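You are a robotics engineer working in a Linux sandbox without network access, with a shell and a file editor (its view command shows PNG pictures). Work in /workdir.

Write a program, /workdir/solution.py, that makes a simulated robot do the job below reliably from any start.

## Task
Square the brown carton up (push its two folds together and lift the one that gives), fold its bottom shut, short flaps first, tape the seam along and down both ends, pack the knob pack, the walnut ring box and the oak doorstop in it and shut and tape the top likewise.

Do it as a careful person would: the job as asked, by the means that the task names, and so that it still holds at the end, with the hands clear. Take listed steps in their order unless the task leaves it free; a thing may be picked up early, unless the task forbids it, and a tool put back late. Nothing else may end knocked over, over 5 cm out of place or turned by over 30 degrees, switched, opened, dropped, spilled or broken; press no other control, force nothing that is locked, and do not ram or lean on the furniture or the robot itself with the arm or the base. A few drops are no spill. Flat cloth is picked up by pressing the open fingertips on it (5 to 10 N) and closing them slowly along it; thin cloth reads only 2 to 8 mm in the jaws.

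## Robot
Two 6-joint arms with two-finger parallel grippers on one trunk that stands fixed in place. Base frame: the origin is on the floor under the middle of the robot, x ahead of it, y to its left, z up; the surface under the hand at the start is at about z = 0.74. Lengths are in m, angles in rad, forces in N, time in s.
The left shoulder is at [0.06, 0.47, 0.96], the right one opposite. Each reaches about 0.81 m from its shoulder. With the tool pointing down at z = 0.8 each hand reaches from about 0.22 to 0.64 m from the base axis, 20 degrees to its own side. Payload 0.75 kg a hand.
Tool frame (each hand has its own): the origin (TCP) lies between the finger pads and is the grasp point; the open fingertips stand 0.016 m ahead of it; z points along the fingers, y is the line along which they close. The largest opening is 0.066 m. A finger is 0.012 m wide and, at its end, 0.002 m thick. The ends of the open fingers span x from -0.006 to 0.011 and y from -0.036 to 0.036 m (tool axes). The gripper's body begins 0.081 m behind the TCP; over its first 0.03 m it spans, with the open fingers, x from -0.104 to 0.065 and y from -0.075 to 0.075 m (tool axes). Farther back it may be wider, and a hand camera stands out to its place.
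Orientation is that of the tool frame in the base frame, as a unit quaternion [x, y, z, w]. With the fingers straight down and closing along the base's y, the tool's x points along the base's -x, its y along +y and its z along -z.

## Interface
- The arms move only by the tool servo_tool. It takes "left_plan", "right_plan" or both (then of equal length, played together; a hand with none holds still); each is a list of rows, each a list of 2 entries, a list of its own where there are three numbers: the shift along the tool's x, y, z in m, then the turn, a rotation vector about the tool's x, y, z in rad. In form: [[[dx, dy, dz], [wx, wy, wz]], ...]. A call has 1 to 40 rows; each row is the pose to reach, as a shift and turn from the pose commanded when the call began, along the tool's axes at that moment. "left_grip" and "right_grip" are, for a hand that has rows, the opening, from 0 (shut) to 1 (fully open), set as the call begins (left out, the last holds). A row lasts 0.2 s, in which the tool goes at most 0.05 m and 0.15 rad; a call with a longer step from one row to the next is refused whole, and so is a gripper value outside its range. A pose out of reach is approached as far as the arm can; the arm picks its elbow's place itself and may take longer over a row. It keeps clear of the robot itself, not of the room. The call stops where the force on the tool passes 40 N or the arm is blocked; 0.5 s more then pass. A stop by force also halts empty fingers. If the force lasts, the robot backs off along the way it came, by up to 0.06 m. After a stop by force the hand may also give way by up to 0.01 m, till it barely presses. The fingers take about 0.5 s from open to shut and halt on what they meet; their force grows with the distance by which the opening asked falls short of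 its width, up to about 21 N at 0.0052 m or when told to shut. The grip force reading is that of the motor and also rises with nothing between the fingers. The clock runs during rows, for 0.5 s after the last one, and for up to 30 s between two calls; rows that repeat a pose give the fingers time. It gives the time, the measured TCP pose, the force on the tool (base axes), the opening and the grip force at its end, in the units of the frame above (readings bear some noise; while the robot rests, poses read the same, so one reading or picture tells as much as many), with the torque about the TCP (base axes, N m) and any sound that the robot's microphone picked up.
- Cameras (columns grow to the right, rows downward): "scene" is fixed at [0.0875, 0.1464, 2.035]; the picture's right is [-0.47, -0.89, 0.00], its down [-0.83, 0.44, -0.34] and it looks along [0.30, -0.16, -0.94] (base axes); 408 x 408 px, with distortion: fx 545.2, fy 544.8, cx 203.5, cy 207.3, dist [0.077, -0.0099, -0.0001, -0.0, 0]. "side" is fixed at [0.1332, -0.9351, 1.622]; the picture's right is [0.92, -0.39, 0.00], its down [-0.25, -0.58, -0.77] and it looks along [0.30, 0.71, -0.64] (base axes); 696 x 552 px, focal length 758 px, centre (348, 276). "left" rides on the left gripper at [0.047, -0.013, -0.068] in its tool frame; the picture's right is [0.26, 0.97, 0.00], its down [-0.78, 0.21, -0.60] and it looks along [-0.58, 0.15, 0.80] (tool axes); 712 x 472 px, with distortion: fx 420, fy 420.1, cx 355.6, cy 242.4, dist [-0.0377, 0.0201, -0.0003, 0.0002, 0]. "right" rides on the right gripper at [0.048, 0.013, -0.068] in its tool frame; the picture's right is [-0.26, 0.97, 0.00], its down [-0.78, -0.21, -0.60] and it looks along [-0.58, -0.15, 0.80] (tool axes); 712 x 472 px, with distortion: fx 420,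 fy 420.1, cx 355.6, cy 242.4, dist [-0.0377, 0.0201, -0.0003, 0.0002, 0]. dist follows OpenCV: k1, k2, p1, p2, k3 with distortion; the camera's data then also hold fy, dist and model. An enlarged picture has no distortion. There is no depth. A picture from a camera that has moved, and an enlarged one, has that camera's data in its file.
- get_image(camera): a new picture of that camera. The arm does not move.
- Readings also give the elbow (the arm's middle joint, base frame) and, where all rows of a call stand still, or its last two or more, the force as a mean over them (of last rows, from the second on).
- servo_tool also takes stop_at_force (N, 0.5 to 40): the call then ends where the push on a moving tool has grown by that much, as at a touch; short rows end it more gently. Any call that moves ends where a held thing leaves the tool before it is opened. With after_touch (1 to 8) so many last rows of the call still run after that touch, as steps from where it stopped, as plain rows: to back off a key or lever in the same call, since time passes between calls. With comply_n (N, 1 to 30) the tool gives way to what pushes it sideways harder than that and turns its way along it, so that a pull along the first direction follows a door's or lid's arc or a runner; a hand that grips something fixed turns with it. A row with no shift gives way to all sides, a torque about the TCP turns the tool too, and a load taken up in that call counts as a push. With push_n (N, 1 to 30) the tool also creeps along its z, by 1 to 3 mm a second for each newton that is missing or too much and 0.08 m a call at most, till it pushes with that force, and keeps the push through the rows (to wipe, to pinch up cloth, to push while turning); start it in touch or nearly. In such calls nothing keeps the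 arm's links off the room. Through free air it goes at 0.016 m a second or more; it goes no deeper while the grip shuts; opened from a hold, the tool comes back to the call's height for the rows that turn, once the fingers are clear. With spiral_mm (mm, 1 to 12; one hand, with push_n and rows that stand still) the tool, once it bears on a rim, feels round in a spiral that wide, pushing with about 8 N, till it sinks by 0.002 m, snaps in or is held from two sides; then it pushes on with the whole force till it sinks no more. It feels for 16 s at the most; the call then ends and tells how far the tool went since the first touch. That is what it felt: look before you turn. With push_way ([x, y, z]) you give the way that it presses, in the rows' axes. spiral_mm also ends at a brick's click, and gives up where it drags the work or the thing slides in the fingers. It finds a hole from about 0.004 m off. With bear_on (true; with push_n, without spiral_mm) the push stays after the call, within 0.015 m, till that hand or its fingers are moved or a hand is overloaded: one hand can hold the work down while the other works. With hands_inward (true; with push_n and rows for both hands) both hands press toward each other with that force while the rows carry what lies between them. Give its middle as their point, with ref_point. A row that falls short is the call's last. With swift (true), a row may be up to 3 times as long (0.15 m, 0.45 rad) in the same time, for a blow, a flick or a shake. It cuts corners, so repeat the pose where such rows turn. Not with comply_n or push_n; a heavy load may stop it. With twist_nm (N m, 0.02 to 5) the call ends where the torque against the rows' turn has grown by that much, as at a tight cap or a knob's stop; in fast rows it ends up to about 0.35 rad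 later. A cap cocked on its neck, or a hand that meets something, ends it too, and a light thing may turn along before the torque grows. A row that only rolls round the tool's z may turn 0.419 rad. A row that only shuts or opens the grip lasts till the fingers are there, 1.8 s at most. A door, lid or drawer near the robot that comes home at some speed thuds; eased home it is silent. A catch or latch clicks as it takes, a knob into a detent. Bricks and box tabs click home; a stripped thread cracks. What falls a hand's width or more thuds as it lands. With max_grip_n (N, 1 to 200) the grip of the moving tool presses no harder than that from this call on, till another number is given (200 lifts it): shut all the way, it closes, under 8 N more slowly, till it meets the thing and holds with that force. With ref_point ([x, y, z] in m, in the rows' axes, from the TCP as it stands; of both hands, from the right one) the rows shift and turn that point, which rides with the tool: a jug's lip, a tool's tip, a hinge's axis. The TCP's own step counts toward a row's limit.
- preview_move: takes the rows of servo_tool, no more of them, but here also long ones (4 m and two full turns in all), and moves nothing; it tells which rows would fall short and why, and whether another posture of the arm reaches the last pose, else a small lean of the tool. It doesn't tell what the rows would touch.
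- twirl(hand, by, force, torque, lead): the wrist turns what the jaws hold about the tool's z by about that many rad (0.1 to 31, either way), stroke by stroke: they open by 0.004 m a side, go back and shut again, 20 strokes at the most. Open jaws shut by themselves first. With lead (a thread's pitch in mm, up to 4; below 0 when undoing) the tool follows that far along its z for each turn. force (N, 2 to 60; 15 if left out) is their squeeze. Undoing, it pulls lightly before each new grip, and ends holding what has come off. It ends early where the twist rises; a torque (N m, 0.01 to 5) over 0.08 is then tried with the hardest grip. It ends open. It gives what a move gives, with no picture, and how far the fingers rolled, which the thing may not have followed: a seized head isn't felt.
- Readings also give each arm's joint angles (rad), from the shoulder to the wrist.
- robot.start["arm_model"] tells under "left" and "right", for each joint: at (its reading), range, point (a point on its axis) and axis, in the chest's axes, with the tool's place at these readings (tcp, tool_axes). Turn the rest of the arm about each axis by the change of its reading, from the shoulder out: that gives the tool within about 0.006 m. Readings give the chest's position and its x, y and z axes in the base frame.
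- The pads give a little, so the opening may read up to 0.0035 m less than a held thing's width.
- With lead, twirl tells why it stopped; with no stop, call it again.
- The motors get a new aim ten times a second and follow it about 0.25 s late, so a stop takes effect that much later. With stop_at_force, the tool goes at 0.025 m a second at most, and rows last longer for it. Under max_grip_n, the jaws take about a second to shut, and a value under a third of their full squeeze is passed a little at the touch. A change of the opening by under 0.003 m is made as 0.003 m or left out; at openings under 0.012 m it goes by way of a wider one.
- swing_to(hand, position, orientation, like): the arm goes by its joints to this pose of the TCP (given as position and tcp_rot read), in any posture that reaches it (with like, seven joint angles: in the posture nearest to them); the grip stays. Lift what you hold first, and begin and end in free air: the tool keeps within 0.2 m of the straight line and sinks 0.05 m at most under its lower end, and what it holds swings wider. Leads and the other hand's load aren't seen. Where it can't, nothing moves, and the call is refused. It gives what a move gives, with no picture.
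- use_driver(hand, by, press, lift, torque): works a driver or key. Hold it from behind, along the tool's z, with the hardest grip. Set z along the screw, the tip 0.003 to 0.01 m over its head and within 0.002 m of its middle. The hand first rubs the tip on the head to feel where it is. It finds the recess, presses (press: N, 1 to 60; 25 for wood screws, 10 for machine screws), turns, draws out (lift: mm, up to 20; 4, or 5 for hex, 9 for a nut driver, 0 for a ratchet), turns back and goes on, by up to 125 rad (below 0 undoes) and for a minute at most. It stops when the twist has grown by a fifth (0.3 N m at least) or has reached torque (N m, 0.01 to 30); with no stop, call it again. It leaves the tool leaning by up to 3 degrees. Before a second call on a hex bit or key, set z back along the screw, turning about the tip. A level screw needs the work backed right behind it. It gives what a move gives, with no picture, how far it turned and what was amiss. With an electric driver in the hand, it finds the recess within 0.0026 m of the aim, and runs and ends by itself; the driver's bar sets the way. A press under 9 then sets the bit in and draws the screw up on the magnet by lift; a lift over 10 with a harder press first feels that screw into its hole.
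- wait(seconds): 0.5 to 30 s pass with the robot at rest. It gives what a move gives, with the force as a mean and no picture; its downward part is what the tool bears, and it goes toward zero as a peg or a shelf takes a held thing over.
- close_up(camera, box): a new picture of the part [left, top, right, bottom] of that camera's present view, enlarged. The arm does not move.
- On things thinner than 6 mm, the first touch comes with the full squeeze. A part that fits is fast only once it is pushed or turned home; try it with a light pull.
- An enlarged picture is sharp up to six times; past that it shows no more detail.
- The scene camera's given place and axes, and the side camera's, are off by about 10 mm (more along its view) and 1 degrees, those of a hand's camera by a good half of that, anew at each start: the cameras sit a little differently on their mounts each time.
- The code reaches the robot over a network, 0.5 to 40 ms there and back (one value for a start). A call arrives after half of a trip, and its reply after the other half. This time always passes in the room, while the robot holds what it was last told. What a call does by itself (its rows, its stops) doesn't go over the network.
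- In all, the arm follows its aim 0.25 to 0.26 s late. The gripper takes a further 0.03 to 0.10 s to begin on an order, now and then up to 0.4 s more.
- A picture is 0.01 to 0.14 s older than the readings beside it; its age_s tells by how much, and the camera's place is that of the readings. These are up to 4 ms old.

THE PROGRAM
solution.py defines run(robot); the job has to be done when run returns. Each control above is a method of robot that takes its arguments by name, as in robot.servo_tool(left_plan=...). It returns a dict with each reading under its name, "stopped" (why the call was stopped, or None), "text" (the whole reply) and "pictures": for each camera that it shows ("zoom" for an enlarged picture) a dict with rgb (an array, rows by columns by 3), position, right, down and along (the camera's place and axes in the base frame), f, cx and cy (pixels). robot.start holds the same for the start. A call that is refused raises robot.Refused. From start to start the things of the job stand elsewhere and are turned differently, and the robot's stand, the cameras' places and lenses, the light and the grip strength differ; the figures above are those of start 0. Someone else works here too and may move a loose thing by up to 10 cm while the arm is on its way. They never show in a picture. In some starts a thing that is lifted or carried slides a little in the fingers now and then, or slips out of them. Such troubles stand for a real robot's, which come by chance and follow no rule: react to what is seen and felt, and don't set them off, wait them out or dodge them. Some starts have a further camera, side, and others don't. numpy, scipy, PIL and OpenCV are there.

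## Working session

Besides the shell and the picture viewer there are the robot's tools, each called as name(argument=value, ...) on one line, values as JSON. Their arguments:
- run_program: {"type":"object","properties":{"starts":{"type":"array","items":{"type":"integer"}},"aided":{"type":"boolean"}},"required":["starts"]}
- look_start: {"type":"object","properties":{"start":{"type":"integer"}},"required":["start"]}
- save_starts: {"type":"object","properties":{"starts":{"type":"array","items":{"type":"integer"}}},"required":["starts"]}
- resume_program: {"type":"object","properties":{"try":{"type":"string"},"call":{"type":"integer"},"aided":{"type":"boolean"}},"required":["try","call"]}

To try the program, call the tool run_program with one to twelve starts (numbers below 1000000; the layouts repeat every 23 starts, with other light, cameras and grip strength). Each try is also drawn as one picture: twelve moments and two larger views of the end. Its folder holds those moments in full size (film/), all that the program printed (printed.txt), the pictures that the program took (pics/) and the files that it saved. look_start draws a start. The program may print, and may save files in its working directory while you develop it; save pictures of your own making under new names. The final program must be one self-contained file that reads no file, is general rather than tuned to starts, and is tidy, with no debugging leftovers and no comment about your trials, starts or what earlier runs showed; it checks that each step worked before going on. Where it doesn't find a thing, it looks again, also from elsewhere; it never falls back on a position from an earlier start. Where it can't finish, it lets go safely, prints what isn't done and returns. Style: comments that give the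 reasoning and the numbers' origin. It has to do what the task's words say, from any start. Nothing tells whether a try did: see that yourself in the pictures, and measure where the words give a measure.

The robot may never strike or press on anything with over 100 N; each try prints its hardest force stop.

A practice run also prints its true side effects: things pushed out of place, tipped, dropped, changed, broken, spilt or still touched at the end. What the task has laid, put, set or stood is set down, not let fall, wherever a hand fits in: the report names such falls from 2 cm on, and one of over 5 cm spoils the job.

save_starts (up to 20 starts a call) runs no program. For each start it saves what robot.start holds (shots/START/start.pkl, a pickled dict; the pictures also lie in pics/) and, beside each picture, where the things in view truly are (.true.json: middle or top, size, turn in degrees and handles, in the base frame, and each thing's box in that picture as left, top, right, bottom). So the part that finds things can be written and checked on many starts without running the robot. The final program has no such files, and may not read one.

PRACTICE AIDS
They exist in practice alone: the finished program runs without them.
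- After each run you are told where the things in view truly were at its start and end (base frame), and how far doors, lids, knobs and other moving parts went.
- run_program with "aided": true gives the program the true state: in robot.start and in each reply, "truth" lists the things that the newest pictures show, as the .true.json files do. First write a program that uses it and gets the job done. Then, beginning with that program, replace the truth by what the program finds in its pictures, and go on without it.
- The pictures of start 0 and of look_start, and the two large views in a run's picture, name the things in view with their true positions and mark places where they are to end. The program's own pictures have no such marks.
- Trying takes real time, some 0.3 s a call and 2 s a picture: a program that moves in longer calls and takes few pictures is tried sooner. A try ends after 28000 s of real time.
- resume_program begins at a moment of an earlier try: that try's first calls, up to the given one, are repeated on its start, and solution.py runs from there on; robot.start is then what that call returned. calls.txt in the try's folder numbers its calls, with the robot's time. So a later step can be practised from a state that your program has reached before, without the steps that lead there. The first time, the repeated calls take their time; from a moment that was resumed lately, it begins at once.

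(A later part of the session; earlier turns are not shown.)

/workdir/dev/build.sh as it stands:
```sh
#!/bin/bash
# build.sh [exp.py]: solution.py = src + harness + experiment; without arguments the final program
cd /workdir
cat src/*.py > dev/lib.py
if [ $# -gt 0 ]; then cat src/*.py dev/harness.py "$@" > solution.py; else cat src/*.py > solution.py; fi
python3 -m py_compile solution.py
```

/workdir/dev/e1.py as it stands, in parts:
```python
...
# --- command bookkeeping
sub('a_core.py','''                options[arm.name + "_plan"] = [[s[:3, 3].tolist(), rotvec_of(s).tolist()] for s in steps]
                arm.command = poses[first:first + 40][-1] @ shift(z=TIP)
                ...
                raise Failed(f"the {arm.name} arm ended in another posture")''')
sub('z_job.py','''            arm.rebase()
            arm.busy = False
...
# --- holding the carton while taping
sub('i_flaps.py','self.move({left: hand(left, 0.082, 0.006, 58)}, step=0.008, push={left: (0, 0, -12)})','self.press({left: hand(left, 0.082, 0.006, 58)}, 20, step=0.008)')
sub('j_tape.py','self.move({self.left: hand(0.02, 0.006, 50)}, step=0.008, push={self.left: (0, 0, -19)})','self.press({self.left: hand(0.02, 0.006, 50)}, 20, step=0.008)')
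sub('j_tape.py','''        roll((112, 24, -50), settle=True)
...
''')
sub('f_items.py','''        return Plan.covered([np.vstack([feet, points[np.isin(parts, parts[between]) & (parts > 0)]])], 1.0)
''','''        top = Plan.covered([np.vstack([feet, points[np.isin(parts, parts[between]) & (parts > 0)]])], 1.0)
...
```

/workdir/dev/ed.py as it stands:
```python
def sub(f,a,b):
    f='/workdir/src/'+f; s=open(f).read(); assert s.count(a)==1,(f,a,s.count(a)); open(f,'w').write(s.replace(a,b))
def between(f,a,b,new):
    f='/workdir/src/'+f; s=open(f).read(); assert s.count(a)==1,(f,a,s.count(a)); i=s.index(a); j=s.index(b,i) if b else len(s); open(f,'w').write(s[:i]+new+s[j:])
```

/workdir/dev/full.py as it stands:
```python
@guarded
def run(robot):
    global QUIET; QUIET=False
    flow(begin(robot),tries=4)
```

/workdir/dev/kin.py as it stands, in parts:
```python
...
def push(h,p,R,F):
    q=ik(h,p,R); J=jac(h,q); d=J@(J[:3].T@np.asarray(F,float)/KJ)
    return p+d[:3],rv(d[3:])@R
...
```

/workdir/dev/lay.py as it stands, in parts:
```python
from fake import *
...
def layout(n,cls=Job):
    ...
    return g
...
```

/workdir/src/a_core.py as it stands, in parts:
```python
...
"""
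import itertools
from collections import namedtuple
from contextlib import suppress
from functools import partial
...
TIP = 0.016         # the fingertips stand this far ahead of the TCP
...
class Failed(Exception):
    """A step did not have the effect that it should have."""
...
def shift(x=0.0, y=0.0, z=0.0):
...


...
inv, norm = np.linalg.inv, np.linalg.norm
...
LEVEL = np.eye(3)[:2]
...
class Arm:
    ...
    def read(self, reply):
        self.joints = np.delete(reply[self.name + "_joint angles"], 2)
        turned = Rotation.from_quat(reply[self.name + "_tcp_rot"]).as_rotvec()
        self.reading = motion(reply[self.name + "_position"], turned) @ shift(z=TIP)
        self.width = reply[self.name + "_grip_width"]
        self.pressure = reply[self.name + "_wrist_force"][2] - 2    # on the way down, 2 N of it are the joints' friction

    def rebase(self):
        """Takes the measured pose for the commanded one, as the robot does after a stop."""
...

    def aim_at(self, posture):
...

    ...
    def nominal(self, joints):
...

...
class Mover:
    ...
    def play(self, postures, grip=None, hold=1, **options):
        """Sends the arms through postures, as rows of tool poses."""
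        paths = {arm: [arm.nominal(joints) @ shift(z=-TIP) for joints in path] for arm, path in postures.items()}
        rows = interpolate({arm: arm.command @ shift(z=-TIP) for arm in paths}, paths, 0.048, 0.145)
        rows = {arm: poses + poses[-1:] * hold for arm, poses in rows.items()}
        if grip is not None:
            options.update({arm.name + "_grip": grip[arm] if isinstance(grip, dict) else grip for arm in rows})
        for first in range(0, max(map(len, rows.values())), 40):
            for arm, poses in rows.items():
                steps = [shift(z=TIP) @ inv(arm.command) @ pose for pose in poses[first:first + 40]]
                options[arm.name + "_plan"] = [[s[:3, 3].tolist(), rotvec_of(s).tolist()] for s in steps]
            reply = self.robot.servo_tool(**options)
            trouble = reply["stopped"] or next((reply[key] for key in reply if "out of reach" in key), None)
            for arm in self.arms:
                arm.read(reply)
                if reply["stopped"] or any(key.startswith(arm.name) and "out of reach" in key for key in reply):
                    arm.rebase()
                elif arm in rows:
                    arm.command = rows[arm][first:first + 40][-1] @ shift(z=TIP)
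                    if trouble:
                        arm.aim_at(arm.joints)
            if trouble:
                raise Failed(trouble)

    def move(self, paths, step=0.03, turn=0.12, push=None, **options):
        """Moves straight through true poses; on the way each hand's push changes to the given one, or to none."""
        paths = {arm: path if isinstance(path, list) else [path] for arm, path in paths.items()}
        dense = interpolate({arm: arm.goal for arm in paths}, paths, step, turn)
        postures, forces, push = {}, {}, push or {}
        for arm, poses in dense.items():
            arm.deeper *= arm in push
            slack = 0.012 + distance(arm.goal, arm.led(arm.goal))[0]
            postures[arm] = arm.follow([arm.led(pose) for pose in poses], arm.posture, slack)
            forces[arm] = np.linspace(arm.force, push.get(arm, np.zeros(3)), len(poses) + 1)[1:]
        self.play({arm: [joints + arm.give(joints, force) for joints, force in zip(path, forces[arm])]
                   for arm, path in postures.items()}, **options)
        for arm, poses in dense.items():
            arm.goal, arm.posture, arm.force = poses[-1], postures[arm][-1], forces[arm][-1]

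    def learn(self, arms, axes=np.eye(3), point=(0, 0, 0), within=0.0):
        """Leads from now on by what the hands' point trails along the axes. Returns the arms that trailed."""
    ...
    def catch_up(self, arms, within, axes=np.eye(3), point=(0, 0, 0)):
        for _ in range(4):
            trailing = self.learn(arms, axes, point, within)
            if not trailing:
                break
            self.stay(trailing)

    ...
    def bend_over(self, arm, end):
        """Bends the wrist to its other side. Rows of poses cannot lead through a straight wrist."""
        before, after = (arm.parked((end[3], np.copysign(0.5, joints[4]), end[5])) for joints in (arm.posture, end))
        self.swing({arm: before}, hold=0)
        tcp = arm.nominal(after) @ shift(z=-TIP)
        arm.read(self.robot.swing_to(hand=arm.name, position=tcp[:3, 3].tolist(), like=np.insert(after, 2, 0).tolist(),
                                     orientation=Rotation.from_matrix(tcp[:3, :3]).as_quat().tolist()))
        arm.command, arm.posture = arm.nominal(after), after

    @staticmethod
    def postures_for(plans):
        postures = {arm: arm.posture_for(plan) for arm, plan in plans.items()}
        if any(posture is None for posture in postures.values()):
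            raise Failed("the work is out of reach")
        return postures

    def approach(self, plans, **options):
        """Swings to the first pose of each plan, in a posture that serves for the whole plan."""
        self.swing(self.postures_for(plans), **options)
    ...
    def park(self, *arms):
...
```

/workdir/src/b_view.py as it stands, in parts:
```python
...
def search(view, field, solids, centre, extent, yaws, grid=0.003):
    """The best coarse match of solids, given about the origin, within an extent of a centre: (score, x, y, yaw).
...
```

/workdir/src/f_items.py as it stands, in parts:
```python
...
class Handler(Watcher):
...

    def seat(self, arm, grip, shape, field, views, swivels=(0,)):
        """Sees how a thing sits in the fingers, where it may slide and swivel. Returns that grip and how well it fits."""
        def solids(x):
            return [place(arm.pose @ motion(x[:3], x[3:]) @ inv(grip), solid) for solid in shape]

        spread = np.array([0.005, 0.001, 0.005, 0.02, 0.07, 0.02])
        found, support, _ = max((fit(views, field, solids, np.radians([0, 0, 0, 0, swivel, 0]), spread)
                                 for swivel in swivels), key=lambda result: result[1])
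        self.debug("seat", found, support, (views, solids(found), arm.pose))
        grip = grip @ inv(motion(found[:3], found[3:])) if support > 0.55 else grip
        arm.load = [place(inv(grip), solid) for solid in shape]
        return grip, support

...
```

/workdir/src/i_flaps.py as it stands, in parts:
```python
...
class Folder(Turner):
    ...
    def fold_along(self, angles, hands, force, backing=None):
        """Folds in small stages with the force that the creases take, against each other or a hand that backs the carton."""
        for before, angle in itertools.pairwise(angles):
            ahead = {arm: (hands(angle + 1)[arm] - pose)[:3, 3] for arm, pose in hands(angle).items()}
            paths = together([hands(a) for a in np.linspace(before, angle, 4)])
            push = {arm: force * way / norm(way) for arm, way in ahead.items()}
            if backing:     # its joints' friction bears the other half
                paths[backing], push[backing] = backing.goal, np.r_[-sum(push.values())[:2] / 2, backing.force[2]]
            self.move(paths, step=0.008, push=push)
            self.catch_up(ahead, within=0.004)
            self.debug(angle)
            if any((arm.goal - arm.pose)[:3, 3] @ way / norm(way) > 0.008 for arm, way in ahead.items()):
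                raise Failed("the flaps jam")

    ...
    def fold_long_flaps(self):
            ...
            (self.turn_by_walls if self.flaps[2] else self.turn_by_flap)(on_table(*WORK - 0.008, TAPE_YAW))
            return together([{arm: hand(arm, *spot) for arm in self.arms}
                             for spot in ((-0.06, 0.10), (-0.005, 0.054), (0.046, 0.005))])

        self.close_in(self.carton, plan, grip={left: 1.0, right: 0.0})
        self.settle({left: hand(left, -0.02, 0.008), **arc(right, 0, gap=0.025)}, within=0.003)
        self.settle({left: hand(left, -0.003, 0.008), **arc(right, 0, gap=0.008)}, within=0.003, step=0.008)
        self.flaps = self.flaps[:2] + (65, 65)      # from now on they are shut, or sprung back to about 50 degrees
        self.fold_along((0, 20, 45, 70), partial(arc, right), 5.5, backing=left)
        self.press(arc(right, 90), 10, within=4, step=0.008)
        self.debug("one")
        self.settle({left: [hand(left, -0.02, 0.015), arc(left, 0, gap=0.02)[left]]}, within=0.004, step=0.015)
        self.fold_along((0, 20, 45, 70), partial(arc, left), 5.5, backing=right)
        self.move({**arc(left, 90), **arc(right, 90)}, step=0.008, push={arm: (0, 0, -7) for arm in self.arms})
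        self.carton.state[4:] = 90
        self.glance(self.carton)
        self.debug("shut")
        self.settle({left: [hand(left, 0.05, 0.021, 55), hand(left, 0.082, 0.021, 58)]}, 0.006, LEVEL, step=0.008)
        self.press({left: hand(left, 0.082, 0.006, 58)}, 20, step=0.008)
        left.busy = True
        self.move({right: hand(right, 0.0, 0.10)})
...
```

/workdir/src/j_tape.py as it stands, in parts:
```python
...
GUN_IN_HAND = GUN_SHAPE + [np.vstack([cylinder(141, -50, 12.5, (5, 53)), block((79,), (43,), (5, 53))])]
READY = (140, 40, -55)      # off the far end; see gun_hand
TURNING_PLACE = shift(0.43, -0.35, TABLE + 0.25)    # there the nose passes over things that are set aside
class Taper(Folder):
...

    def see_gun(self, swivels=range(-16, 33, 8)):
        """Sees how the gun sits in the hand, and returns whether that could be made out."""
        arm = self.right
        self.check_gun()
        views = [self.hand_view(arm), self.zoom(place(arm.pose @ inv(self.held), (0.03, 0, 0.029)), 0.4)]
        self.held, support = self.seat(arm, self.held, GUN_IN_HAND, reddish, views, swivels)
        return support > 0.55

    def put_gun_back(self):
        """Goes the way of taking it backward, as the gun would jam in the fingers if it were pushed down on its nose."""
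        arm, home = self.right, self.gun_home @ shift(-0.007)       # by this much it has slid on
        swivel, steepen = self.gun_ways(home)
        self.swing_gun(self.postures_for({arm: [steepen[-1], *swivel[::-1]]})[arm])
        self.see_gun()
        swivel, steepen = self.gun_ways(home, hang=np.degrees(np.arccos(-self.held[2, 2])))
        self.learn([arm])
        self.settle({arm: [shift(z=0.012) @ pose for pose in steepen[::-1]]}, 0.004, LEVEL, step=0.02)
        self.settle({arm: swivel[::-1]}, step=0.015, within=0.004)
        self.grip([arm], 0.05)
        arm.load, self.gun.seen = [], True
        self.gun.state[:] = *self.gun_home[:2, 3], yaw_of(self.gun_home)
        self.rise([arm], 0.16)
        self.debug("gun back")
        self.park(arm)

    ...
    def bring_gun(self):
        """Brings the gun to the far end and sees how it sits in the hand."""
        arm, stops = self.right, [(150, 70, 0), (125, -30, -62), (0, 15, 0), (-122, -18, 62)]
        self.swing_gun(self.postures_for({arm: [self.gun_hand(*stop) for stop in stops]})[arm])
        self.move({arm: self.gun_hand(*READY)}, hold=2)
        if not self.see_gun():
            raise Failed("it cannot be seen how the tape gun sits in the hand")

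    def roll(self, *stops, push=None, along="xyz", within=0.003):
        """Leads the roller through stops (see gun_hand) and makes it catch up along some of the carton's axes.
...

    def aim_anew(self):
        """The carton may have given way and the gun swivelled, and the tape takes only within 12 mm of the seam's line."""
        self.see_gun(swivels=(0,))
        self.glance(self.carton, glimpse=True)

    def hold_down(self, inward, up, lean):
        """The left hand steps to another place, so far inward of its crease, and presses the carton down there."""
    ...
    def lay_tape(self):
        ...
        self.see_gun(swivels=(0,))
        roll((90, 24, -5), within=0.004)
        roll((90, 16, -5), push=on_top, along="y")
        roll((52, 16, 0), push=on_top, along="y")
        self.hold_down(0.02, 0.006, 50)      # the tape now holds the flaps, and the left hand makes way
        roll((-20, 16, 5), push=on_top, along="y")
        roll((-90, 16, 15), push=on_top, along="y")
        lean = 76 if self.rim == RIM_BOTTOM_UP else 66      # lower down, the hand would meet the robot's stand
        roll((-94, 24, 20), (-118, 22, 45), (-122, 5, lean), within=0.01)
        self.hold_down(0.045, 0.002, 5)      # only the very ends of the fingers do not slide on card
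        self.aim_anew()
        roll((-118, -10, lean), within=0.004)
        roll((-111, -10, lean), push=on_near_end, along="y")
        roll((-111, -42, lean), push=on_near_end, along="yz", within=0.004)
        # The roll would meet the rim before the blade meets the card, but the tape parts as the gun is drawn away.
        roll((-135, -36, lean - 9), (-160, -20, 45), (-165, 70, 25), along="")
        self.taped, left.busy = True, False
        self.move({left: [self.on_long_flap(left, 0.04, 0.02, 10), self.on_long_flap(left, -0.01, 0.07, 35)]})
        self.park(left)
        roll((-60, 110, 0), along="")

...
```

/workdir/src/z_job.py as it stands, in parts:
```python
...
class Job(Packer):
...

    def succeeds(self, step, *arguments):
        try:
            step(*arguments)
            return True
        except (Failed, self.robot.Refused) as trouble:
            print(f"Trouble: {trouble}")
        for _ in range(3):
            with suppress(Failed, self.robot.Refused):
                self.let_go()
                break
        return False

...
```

```bash
cd /workdir; cat src/b_view.py src/e_look.py; cat dev/t5.py; cat dev/ed.py
```

```text
# ---------------------------------------------------------------------------------------- pictures

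# The part of the table that the job's things stand on; much of it is bare at any time.
TABLE_PATCH = np.dstack([*np.meshgrid(np.linspace(0.3, 0.6, 60), np.linspace(-0.55, 0.25, 160)),
                         np.full((160, 60), TABLE)])


class View:
    """A picture with its camera; `fix` takes the camera from its reported pose to its true one."""

    def __init__(self, picture, fix, tint=None, hidden=()):
        self.rgb = cv2.GaussianBlur(picture["rgb"].astype(np.float32), (0, 0), 0.8)
        axes = np.column_stack([picture["right"], picture["down"], picture["along"]])
        self.reported = motion(picture["position"], Rotation.from_matrix(axes).as_rotvec())
        self.pose = fix @ self.reported
        self.focal = np.array([picture["f"], picture.get("fy", picture["f"])])
        self.centre = np.array([picture["cx"], picture["cy"]])
        self.radial = picture.get("dist", (0, 0))[:2]
        self.size = np.array(self.rgb.shape[1::-1])
        self.hidden = [solid for solid in hidden if place(inv(self.pose), solid)[:, 2].min() > 0.02]

        # Log ratios of the channels, taken from those of the grey table, cancel colour cast and shadows.
        red, green, blue = np.log(self.rgb + 8).transpose(2, 0, 1)
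        tones = np.dstack([green, red - blue, red - green])
        pixels = self.project(TABLE_PATCH)
        ground = sample(tones, pixels)[self.shows(pixels)]
        ground = ground if len(ground) > 50 else tones[::8, ::8].reshape(-1, 3)
        ground = ground[ground[:, 0] > np.percentile(ground[:, 0], 85) - 0.5]
        apart = np.abs(ground[:, 1] - (np.percentile(ground[:, 1], 25) if tint is None else tint[0]))
        ground = np.median(ground[apart <= apart.min() + 0.06], axis=0)
        self.tint = ground[1:] if tint is None else tint
        self.light, self.warm, self.red = (tones - np.float32([ground[0], *self.tint])).transpose(2, 0, 1)

    def project(self, points, pose=None):
        local = place(inv(self.pose if pose is None else pose), points)
        flat = local[..., :2] / np.maximum(local[..., 2:], 0.01)
        r2 = np.minimum((flat ** 2).sum(-1, keepdims=True), 2.0)
        return self.centre + self.focal * flat * (1 + self.radial[0] * r2 + self.radial[1] * r2 ** 2)

    def shows(self, pixels, margin=3):
        return np.all((pixels >= margin) & (pixels < self.size - margin), axis=-1)

    def pixel_size(self, point):
        return place(inv(self.pose), point)[..., 2] / self.focal[0]

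    def onto(self, points, height):
        """Where the lines of sight through points meet a level plane."""
        rays = points - self.pose[:3, 3]
        return self.pose[:3, 3] + rays * ((height - self.pose[2, 3]) / rays[..., 2:])

    def mask(self, solids):
        """Which pixels lie within the outline of any of the convex solids."""
        mask = np.zeros(self.rgb.shape[:2], np.uint8)
        for solid in solids:
            cv2.fillConvexPoly(mask, cv2.convexHull(np.int32(self.project(solid) * 16)), 1, shift=4)
        return mask

    def covers(self, solids, pixels):
        return sample(self.mask(solids), pixels[None])[0] > 0


def sample(image, pixels, outside=0.0):
    return cv2.remap(image, pixels.astype(np.float32), None, cv2.INTER_LINEAR, borderValue=outside)


class Edges:
    """Points on the outline of convex solids, each matched to the place nearby where a field drops.

    A field is a picture that is about 1 on the thing looked for and about 0 on the table.
    """

    def __init__(self, view, field, solids, reach, hidden=()):
        corners = np.vstack(solids)
        pixels = view.project(corners)
        scale = view.pixel_size(corners.mean(0))
        shares, normals, start = [], [], 0
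        for solid in solids:
            hull = start + cv2.convexHull(pixels[start:start + len(solid)].astype(np.float32),
                                          returnPoints=False).ravel()
            for a, b in zip(hull, np.roll(hull, -1)):
                along = pixels[b] - pixels[a]
                count = min(int(norm(along) * scale / 0.003 + 0.7), 200)
                for t in (np.arange(count) + 0.5) / max(count, 1):
                    shares.append(np.bincount([a, b], [1 - t, t], len(corners)))
                    normals.append(np.array([along[1], -along[0]]) / norm(along))
            start += len(solid)
        shares, normals = np.array(shares), np.array(normals)
        points = view.project(shares @ corners)
        beside = points + normals * max(0.002 / scale, 3)
        outline = ~view.covers(solids, beside)
        free = outline & view.shows(points, 6) & ~view.covers([*view.hidden, *hidden], beside)
        self.expected, self.in_sight = int(free.sum()), free.sum() / max(outline.sum(), 1)

        # The drop across 3 pixels to either side, at each offset along the outward normal.
        offsets = np.arange(-int(reach / scale) - 5, int(reach / scale) + 6)
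        lines = points[:, None] + offsets[:, None] * normals[:, None]
        aside = normals[:, None, ::-1] * (1.5, -1.5)
        profile = sum(sample(field, lines + k * aside, np.nan) for k in (-1, 0, 1)) / 3
        drop = np.nan_to_num(cv2.filter2D(profile, -1, np.array([[1, 2, 2, 0, -2, -2, -1]]) / 5))
        weight = 1 - 0.5 * (offsets / offsets[-1]) ** 2
        best = 4 + np.argmax((drop * weight)[:, 4:-4], axis=1)
        before, peak, after = (drop[np.arange(len(best)), best + k] for k in (-1, 0, 1))
        keep = free & (peak > 0.2) & (peak >= np.maximum(before, after))
        offset = offsets[best] + 0.5 * (after - before) / np.maximum(2 * peak - before - after, 1e-6)
        self.view, self.scale = view, scale
        self.shares, self.normals = shares[keep], normals[keep]
        self.found = (points + offset[:, None] * normals)[keep]

    def gaps(self, solids, camera=None):
        """How far the solids' outline lies from the edges found, in millimetres."""
        pixels = self.view.project(self.shares @ np.vstack(solids), camera)
        return ((pixels - self.found) * self.normals).sum(1) * self.scale * 1000

    def support(self, solids, within):
        """The share of the outline that lies within so many millimetres of an edge."""
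        return (np.abs(self.gaps(solids)) < within).sum() / max(self.expected, 1)


def robust(gaps, scale=1.0):
    """Residuals whose squares level off, so that stray edges have little say."""
    return np.sign(gaps) * scale * np.sqrt(np.log1p((gaps / scale) ** 2))


def fit(views, field, shape, guess, spread, reaches=(0.012, 0.006, 0.003), within=2.0):
    """Adjusts the numbers that `shape` takes until its outline lies on the pictures' edges.

    Returns them with the share of the visible outline that agrees and the share that is visible.
    """
    def residuals(steps, scale):
        solids = shape(guess + steps * spread)
        return np.concatenate([steps] + [robust(e.gaps(solids), scale) / scale for e in edges])

    steps = np.zeros(len(guess))
    for reach in reaches:
        edges = [Edges(view, field(view), shape(guess + steps * spread), reach) for view in views]
        steps = least_squares(residuals, steps, args=(300 * reach,), max_nfev=15).x
    found = guess + steps * spread
    support = np.average([e.support(shape(found), within) for e in edges], weights=[e.expected + 1 for e in edges])
    return found, support, max(e.in_sight for e in edges)


def search(view, field, solids, centre, extent, yaws, grid=0.003):
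    """The best coarse match of solids, given about the origin, within an extent of a centre: (score, x, y, yaw).

    The field should be high within the solids and low in a band around them. The picture is laid out
    on a level plane for this, so that the shape looks much the same everywhere.
    """
    corners = np.vstack(solids)
    height = centre[2] + corners[:, 2].mean()
    half = int((1.15 * norm(view.onto(corners + centre, height)[:, :2] - centre[:2], axis=1).max() + 0.015) / grid)
    play = np.int32(np.divide(extent, grid))
    xs, ys = np.meshgrid(*(centre[i] + np.arange(-half - play[i], half + play[i] + 1) * grid for i in (0, 1)))
    field = np.where(view.mask(view.hidden), 0.3, np.clip(field, 0, 1)).astype(np.float32)
    flat = sample(field, view.project(np.dstack([xs, ys, np.full_like(xs, height)])), 0.3)
    band = cv2.getStructuringElement(cv2.MORPH_ELLIPSE, (2 * int(0.008 / grid) + 1,) * 2)
    best = (-np.inf,)
    for yaw in yaws:
        mask = np.zeros((2 * half + 1,) * 2, np.float32)
        for solid in solids:
            shadow = view.onto(place(shift(*centre) @ turn_z(yaw), solid), height)[:, :2] - centre[:2]
            cv2.fillConvexPoly(mask, cv2.convexHull(np.int32((shadow / grid + half) * 16)), 1, shift=4)
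        around = cv2.dilate(mask, band) - mask
        scores = cv2.matchTemplate(flat, mask / mask.sum() - around / around.sum(), cv2.TM_CCORR)
        _, top, _, spot = cv2.minMaxLoc(scores)
        best = max(best, (top, *(centre[:2] + (spot - play) * grid), yaw))
    return best


class Watcher(Rig):
    """Finds the things and keeps track of them."""

    def __init__(self, robot):
        super().__init__(robot)
        self.carton = Thing("carton", FLAT_SHAPE, 180, (0.43, -0.15, 0.0))
        self.gun = Thing("tape gun", GUN_SHAPE, 360, (0.46, -0.46, 0.0), field=crimson, marks=GUN_MARKS, area=(0.13, 0.18))
        self.items = make_items()     # those not yet packed

    def obstacles(self):
        carton = self.carton
        return [(*carton.state[:2], carton.size / 2 + 0.03, carton.top + 0.025)] if carton.top > TABLE + 0.03 else []

    def others(self, thing):
        return [solid for other in (self.carton, self.gun, *self.items) if other.seen and other is not thing
                for solid in other.solids()]

    def match(self, thing, views, state, glimpse=False):
        """Takes the state that fits the pictures best near a given one, if they bear it out.

        If a glimpse will do, a thing that the arms hide almost wholly keeps its state unless what shows of it disagrees.
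        """
        loads = [place(arm.pose, solid) for arm in self.arms for solid in arm.load]
        for view in views:
            view.hidden = view.hidden + self.others(thing) + loads
        attempt = partial(fit, views, thing.field, thing.outline, spread=thing.spread, within=1.5 + 5 * thing.size)
        best = attempt(state)
        if best[1] < 0.7 and thing is not self.carton:      # a like-coloured edge nearby may have caught the fit
            nearby = (attempt(state + (*step, 0), reaches=(0.005, 0.003)) for step in 0.005 * np.r_[np.eye(2), -np.eye(2)])
            best = max(best, *nearby, key=lambda result: result[1])
        if isinstance(thing, Item) and thing.period == 360:     # from above, a wedge's two ends look much alike
            turned = attempt(best[0] + (0, 0, 180))
            best = turned if turned[1] > best[1] + 0.1 else best
        state, support, in_sight = best
        self.note(thing, views, state, support, in_sight)
        stayed = thing.seen and norm(state[:2] - thing.state[:2]) < 0.008 and abs(state[2] - thing.state[2]) < 6
        if in_sight < 0.25:
            return glimpse and (in_sight < 0.12 or support > 0.7 and stayed)
        # Two long sides alone give up to 0.65, and the gun's hub alone tells no yaw; that will do only for what has not moved.
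        if support < (0.58 if stayed and glimpse else 0.7) or (thing is self.gun and in_sight < 0.7 and not stayed):
            return False
        thing.state, thing.seen, thing.known = state, True, True
        return True

    def note(self, *args):
        pass

    def close_view(self, thing, state):
        return self.zoom(np.vstack(thing.solids(state)).mean(0), 1.15 * thing.size + 0.08)

    def glance(self, thing, glimpse=False):
        """Looks where the thing was, with the arms where they are."""
        return self.match(thing, [self.close_view(thing, thing.state)], thing.state, glimpse)

    def search_in(self, thing, view, centre, extent):
        centre, field = np.r_[centre, TABLE], thing.field(view) * (1 - view.mask(self.others(thing)))
        yaws = thing.state[2] + np.arange(-thing.period / 2, thing.period / 2, 5 if thing.size > 0.2 else 10)
        # A thing looks the same only over a part of the picture, so a wide area is searched in tiles.
        counts = np.int32(np.divide(extent, 0.2 * norm(view.pose[:3, 3] - centre))) + 1
        tiles = itertools.product(*(np.linspace(-e, e, 2 * n + 1)[1::2] for e, n in zip(extent, counts)), [0])
        scan = partial(search, view, field, thing.marks(*thing.state[3:]), yaws=yaws)
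        _, x, y, _ = max(scan(centre + tile, extent / counts) for tile in tiles)
        _, *found = scan(np.array([x, y, TABLE]), (0.04, 0.04))     # as it looks just there
        return np.r_[found, thing.state[3:]]

    def find(self, thing):
        """Looks where the thing was, then round about and all over the table from above, then from both hands."""
        if thing.seen and self.glance(thing):
            return
        self.park()
        x, y = thing.state[:2]
        around, halves = ((x, y), (0.11, 0.11)), [((0.44, y), (0.22, 0.2)) for y in (0.1, -0.45)]
        for centre, extent in [around] * thing.known + [(thing.home, thing.area), *halves]:
            state = self.search_in(thing, self.zoom(np.r_[centre, TABLE], 0.75), centre, extent)
            if self.match(thing, [self.close_view(thing, state)], state):
                return
        # From these poses a hand sees the table from its front edge on.
        for y in sorted((0.2, 0.08, -0.12, -0.33, -0.45, -0.57), key=lambda y: abs(y - thing.state[1]))[:4]:
            arm = self.left if y > 0 else self.right
            if arm.busy or arm.load:
                continue
            self.approach({arm: [shift(0.27, y, 1.0) @ turn_y(10) @ DOWN]}, grip=1.0, hold=2)
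            view = self.hand_view(arm)
            state = self.search_in(thing, view, (0.44, y), (0.22, 0.2))
            self.park(arm)
            if self.match(thing, [view], state):
                return
        thing.seen = False
        raise Failed(f"the {thing.name} is not to be seen")

    def close_in(self, thing, plan, by_hand=False, **options):
        """Brings the hands to the first poses of plan() and looks again, as somebody may have moved the thing."""
        def stayed():
            return np.all(np.less(distance(before, thing.pose), (0.015, 0.2)))

        false_alarms = 0    # with the hands in the way, the view may be too poor to tell
        for _ in range(6):
            paths, before = plan(), thing.pose
            self.approach(paths, hold=2, **options)
            self.learn(paths)
            if false_alarms == 2:
                return
            views = [self.hand_view(arm) for arm in paths] if by_hand else [self.close_view(thing, thing.state)]
            if self.match(thing, views, thing.state, glimpse=True) and stayed():
                return
            self.park()
            self.find(thing)
            false_alarms += stayed()
        raise Failed(f"the {thing.name} is not where the hands go for it")
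from dry import *
pl=Dry.play
S=[]
def spy(s,postures,**k):
    w=where()
    if 'swing_gun' in w and s.right in postures and s.right.load:
        for q in postures[s.right]:
            G=s.right.actual(q)@inv(s.held); S.append((np.degrees(np.arccos(G[2,2])),s.right.outline(q)[:,2].min(),s.right.outline(q)[:,0].max(),*G[:3,3],*q[3:]))
    pl(s,postures,**k)
Dry.play=spy
def one(n):
  for rim in (RIM_BOTTOM_UP,RIM_UPRIGHT):
    S.clear()
    g=setup(n,int(sys.argv[1])); g.items=[]; g.expect(on_table(*WORK-.008,TAPE_YAW),rim,85,65); g.moved=None; g.misses=n%3
    try: g.shut()
    except Failed as e: print(n,'FAIL',[f.name for f in traceback.extract_tb(e.__traceback__)][2:],e); continue
    A=np.array(S)
    if rim==RIM_BOTTOM_UP or {k for k in g.hits if k[0]!='stand'}: print(n,len(A),'slope',A[:,0].min().round(),'low',A[:,1].min().round(3),'far',A[:,2].max().round(3),'x',A[:,3].min().round(2),'y',A[:,4].min().round(2),'z',np.median(A[:,5]).round(2),'q5',A[:,7].min().round(1),{k:round(v*1e3) for k,v in g.hits.items() if k[0]!='stand' or 'swing' in k[1]},flush=True)
from multiprocessing import Pool
Pool(2).map(one,range(23),1)
def sub(f,a,b):
    f='/workdir/src/'+f; s=open(f).read(); assert s.count(a)==1,(f,a,s.count(a)); open(f,'w').write(s.replace(a,b))
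def between(f,a,b,new):
    f='/workdir/src/'+f; s=open(f).read(); assert s.count(a)==1,(f,a,s.count(a)); i=s.index(a); j=s.index(b,i) if b else len(s); open(f,'w').write(s[:i]+new+s[j:])
```

```bash
cd /workdir/dev; cat > e101.py <<'EOF'
from ed import *
# 1. command bookkeeping
sub('a_core.py','import itertools\n','import itertools\nimport re\n')
between('a_core.py','            trouble = reply["stopped"] or next(','    def move(self, paths','''            short = next((reply[key] for key in reply if "out of reach" in key), None)
            played = int(re.search(r"\\d+", short)[0]) if short else 40     # a row that falls short is the call's last
            for arm in self.arms:
                arm.read(reply)
                if reply["stopped"]:
                    arm.rebase()
                elif arm in rows:
                    arm.command = rows[arm][first:first + played][-1] @ shift(z=TIP)
                    if short:
                        arm.aim_at(arm.joints)
            if reply["stopped"] or short:
                raise Failed(reply["stopped"] or short)

''')
between('a_core.py','        tcp = arm.nominal(after) @ shift(z=-TIP)','    @staticmethod\n    def postures_for','''        self.swing_to(arm, after)

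    def swing_to(self, arm, posture):
        """Leaves the way to the robot. Unlike rows, this commands a pose outright, so that it is known exactly afterward."""
        tcp = arm.nominal(posture) @ shift(z=-TIP)
        arm.read(self.robot.swing_to(hand=arm.name, position=tcp[:3, 3].tolist(), like=np.insert(posture, 2, 0).tolist(),
                                     orientation=Rotation.from_matrix(tcp[:3, :3]).as_quat().tolist()))
        arm.command = arm.nominal(posture)
        arm.aim_at(posture)

''')
between('z_job.py','        self.park()\n        for arm in self.arms:\n            if arm.load:','    def succeeds','''        self.park(*(arm for arm in self.arms if not arm.load))      # a parked hand is not over the table
        for arm in self.arms:
            with suppress(self.robot.Refused):      # a row that fell short has left the command unknown
                self.swing_to(arm, arm.posture)
            if arm.load:
                arm.put_back()

''')
# force guard
sub('a_core.py','''        self.pressure = reply[self.name + "_wrist_force"][2] - 2 ''','''        self.strain = norm(reply[self.name + "_wrist_force"])
        self.pressure = reply[self.name + "_wrist_force"][2] - 2 ''')
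sub('a_core.py','''        for _ in range(4):
            trailing = self.learn(arms, axes, point, within)
''','''        for _ in range(4):
            # Friction alone reads up to 15 N; a hand that reads 25 N is held up by something.
            trailing = self.learn([arm for arm in arms if arm.strain < 25], axes, point, within)
''')
# 3. backing
sub('i_flaps.py','''            if backing:     # its joints' friction bears the other half
                paths[backing], push[backing] = backing.goal, np.r_[-sum(push.values())[:2] / 2, backing.force[2]]
            self.move(paths, step=0.008, push=push)
''','''            if backing:     # its joints' friction bears the rest
                paths[backing], push[backing] = backing.goal, np.r_[-0.65 * sum(push.values())[:2], backing.force[2]]
            self.move(paths, step=0.008, push=push)
            if backing:     # else the carton would tip instead
                self.catch_up([backing], 0.006, LEVEL)
''')
sub('i_flaps.py','self.fold_along((0, 20, 45, 70), partial(arc, right)','self.fold_along((0, 15, 30, 48, 70), partial(arc, right)')
sub('i_flaps.py','self.fold_along((0, 20, 45, 70), partial(arc, left)','self.fold_along((0, 15, 30, 48, 70), partial(arc, left)')
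# 2. near end
sub('f_items.py','def seat(self, arm, grip, shape, field, views, swivels=(0,)):','def seat(self, arm, grip, shape, field, views, swivels=(0,), twist=0.02):')
sub('f_items.py','0.005, 0.02, 0.07, 0.02])','0.005, twist, 0.07, twist])')
sub('j_tape.py','def see_gun(self, swivels=range(-16, 33, 8)):','def see_gun(self, swivels=(0,), twist=0.02):')
sub('j_tape.py','reddish, views, swivels)','reddish, views, swivels, twist)')
sub('j_tape.py','''        self.see_gun()
        swivel, steepen''','''        self.see_gun(GUN_SWIVELS)
        swivel, steepen''')
sub('j_tape.py','if not self.see_gun():','if not self.see_gun(GUN_SWIVELS):')
sub('j_tape.py','READY = (140','GUN_SWIVELS = range(-16, 33, 8)     # how much more steeply than that it may come to hang\nREADY = (140')
sub('j_tape.py','def aim_anew(self):','def aim_anew(self, **options):')
sub('j_tape.py','''        self.see_gun(swivels=(0,))
        self.glance''','''        self.see_gun(**options)
        self.glance''')
sub('j_tape.py','        self.see_gun(swivels=(0,))\n        roll((90, 24','        self.see_gun()\n        roll((90, 24')
between('j_tape.py','        roll((-94, 24, 20)','        # The roll would meet the rim','''        roll((-94, 24, 20), (-118, 22, 45), (-122, 6, lean + 3), within=0.01)
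        self.hold_down(0.045, 0.002, 5)      # only the very ends of the fingers do not slide on card
        self.aim_anew(twist=1e-4)       # pressed on the top, the gun does not twist
        roll((-118, -6, lean + 6), within=0.004)
        roll((-111, -6, lean + 6), push=on_near_end, along="y")
        roll((-111, -42, lean), push=on_near_end, along="yz", within=0.004)
''')
EOF
PYTHONPATH=. python3 e101.py; cd ..; dev/build.sh dev/full.py; cd dev; sed -n 1,60p dry.py; time OMP_NUM_THREADS=1 python3 t5.py 0 2>&1 | cut -c1-170 | tail -30
```

```text
from lay import *
import traceback, inspect
from scipy.spatial import ConvexHull
import os; EDGE=float(os.environ.get("EDGE",.008))
Arm.give=lambda s,j,f:0.0
Mover.press=lambda s,p,f,within=0,**o:s.move(p,**o)
def cloud(s):
    s=s if len(s)<20 else s[::3]
    return np.vstack([a+(b-a)*t for a,b in itertools.combinations(s,2) for t in (0,.25,.5,.75,1)])
def depth(solid,pts):
    lo,hi=solid.min(0),solid.max(0); pts=pts[np.all((pts>lo)&(pts<hi),1)]
    if not len(pts): return 0
    e=ConvexHull(solid).equations; return max(0,(-(pts@e[:,:3].T+e[:,3]).max(1)).max())
def where():
    return '>'.join([f.function for f in inspect.stack(0)[::-1] if f.filename.endswith('lib.py') and f.function not in('play','move','stay','succeeds','<genexpr>','<lambda>','plan','settle','seal','shut','square_up','<listcomp>','<dictcomp>')][-3:])
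class Dry(Job):
    def play(s,postures,grip=None,hold=1,**o):
        s.calls+=1; w=where()
        for arm,path in postures.items():
            if grip is not None: arm.width=(grip[arm] if isinstance(grip,dict) else grip)*FULL_OPEN
            for q in path[::-2]:
                P=arm.actual(q); H=hand_at(P,arm.width)[:4]+[place(P,f) for f in fingers(arm.width)+whole_fingers(arm.width,45)]; L=[place(P,l) for l in arm.load]; pts=np.vstack(H+L)
                body=np.vstack(H[:4]+L)
                s.worst('table',w,TABLE+0.002-np.vstack(H[:4]+(L if 'roll' in w or 'bring' in w else []))[:,2].min())
                s.worst('platform',w,np.minimum(0.2-pts[:,0],0.836-pts[:,2]).max())
                s.worst('stand',w,np.minimum(pts[:,0]-s.stand-np.minimum(0.45*(pts[:,2]-TABLE),0.03),1.02-pts[:,2]).max())
                for t in (s.gun,*s.items,s.carton):
                    if not t.seen or pts[:,2].min()>t.top: continue
                    own=t is s.carton or (t is s.gun and 'gun' in w) or (t is s.cur and ('pick' in w or 'set_down' in w))
                    if t is s.carton and ('pack' in w or 'lay_tape' in w): continue
                    C=np.vstack([cloud(x) for x in t.solids()])
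                    s.worst(t.name[:6],w,max(depth(h,C) for h in (H[:4] if own and t is not s.carton else H[:4]+L if own else H+L)))
            arm.joints=path[-1].copy(); arm.reading=arm.command=arm.nominal(path[-1])
        A,B=(hand_at(a.pose,a.width)[:4]+[place(a.pose,l) for l in a.load] for a in s.arms)
        if norm(s.left.pose[:3,3]-s.right.pose[:3,3])<0.35:
            C=np.vstack([cloud(b) for b in B]); s.worst('hands',w,max(depth((a[:,None]+block(*[(-6,6)]*3)).reshape(-1,3),C) for a in A))
    def worst(s,k,w,d):
        if d>0.002: s.hits[k,w]=max(s.hits.get((k,w),0),d)
    def bend_over(s,arm,end):
        before, after = (arm.parked((end[3], np.copysign(0.5, j[4]), end[5])) for j in (arm.posture, end))
        s.swing({arm:before}); arm.joints=arm.posture=after; arm.reading=arm.command=arm.nominal(after)
    def grip(s,arms,width):
        Job.grip(s,arms,width); w=inspect.stack(0)[1].function
        if width==0:
            for a in arms: a.width={'pick':s.cur and s.cur.width-.001,'take_gun':.022}.get(w,.003)
    def pick(s,item,choose): s.cur=item; s.log.append(item.name[0]); return Job.pick(s,item,choose)
    def set_down(s,arm,item,grip,spot): s.cur=item; return Job.set_down(s,arm,item,grip,spot)
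    def match(s,t,v,st,glimpse=False): t.seen=True; return True
    def find(s,t):
        t.seen=True
        if t is s.carton and s.moved is not None and inspect.stack(0)[1].function in('square','find_standing') and s.calls>s.moved+8:
            s.moved=s.calls; t.state[:3]+=s.rng.normal(0,(.003,.003,1.2))+((0,s.rng.uniform(0,.025),0) if len(t.state)==4 else 0)
    def find_flat(s): pass
    def zoom(s,*a): pass
    def hand_view(s,a): pass
    def close_view(s,*a): pass
    def stay(s,arms,max_grip_n=None,**o):
        Job.stay(s,arms,**o)
        if max_grip_n: s.right.width=.022
    def seat(s,arm,grip,shape,field,views,swivels=(0,)):
                    ~~~~^^^^^^^^^^^^^^^
    return list(map(*args))
  File "/workdir/dev/t5.py", line 15, in one
    try: g.shut()
         ~~~~~~^^
  File "/workdir/dev/lib.py", line 1961, in shut
    self.bring_gun()
    ~~~~~~~~~~~~~~^^
  File "/workdir/dev/lib.py", line 1843, in bring_gun
    if not self.see_gun(GUN_SWIVELS):
           ~~~~~~~~~~~~^^^^^^^^^^^^^
  File "/workdir/dev/lib.py", line 1781, in see_gun
    self.held, support = self.seat(arm, self.held, GUN_IN_HAND, reddish, views, swivels, twist)
                         ~~~~~~~~~^^^^^^^^^^^^^^^^^^^^^^^^^^^^^^^^^^^^^^^^^^^^^^^^^^^^^^^^^^^^^
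TypeError: Dry.seat() takes from 6 to 7 positional arguments but 8 were given
"""

The above exception was the direct cause of the following exception:

Traceback (most recent call last):
  File "/workdir/dev/t5.py", line 20, in <module>
    Pool(2).map(one,range(23),1)
    ~~~~~~~~~~~^^^^^^^^^^^^^^^^^
TypeError: Dry.seat() takes from 6 to 7 positional arguments but 8 were given
real	0m6.636s
user	0m11.675s
sys	0m0.333s
```

```bash
cd /workdir/dev; sed -i 's/def seat(s,arm,grip,shape,field,views,swivels=(0,)):/def seat(s,arm,grip,shape,field,views,swivels=(0,),twist=0):/' dry.py; time OMP_NUM_THREADS=1 python3 t5.py 0 2>&1 | cut -c1-170 | tail -30
```

```text
1 90 slope 58.0 low 0.824 far 0.59 x 0.37 y -0.44 z 0.99 q5 0.9 {}
0 89 slope 58.0 low 0.826 far 0.59 x 0.37 y -0.45 z 0.99 q5 0.9 {}
3 73 slope 56.0 low 0.834 far 0.59 x 0.37 y -0.42 z 0.99 q5 0.9 {}
2 91 slope 58.0 low 0.827 far 0.59 x 0.37 y -0.39 z 0.99 q5 0.9 {}
4 90 slope 58.0 low 0.824 far 0.59 x 0.37 y -0.45 z 0.99 q5 0.8 {}
5 92 slope 56.0 low 0.831 far 0.59 x 0.37 y -0.4 z 0.99 q5 0.8 {}
6 93 slope 57.0 low 0.832 far 0.59 x 0.37 y -0.53 z 0.99 q5 0.8 {}
7 89 slope 57.0 low 0.832 far 0.59 x 0.37 y -0.43 z 0.99 q5 0.9 {}
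8 92 slope 58.0 low 0.832 far 0.59 x 0.37 y -0.5 z 0.99 q5 0.8 {}
9 94 slope 58.0 low 0.826 far 0.595 x 0.37 y -0.53 z 0.99 q5 0.7 {}
10 94 slope 58.0 low 0.822 far 0.59 x 0.37 y -0.49 z 0.99 q5 0.9 {}
11 89 slope 55.0 low 0.832 far 0.59 x 0.37 y -0.45 z 0.99 q5 0.8 {}
12 92 slope 58.0 low 0.825 far 0.59 x 0.37 y -0.49 z 0.99 q5 0.8 {}
13 92 slope 58.0 low 0.825 far 0.59 x 0.37 y -0.45 z 0.99 q5 0.9 {}
14 90 slope 52.0 low 0.832 far 0.625 x 0.37 y -0.43 z 0.99 q5 0.6 {}
15 89 slope 58.0 low 0.827 far 0.59 x 0.37 y -0.43 z 0.99 q5 0.8 {}
16 94 slope 53.0 low 0.832 far 0.595 x 0.37 y -0.54 z 0.99 q5 0.7 {}
17 94 slope 58.0 low 0.823 far 0.59 x 0.37 y -0.48 z 0.99 q5 0.8 {}
18 71 slope 57.0 low 0.833 far 0.59 x 0.37 y -0.37 z 0.99 q5 0.9 {}
19 91 slope 57.0 low 0.832 far 0.59 x 0.37 y -0.41 z 0.99 q5 0.9 {}
20 91 slope 58.0 low 0.827 far 0.59 x 0.37 y -0.5 z 0.99 q5 0.9 {}
21 94 slope 53.0 low 0.832 far 0.594 x 0.37 y -0.52 z 0.99 q5 0.8 {}
22 92 slope 58.0 low 0.827 far 0.59 x 0.37 y -0.41 z 0.99 q5 0.9 {}
real	0m27.266s
user	0m51.646s
sys	0m0.463s
```

```bash
cd /workdir; cp -r src dev/src_101; dev/build.sh dev/full.py; python3 -c "import solution"
```

```text
(no output)
```

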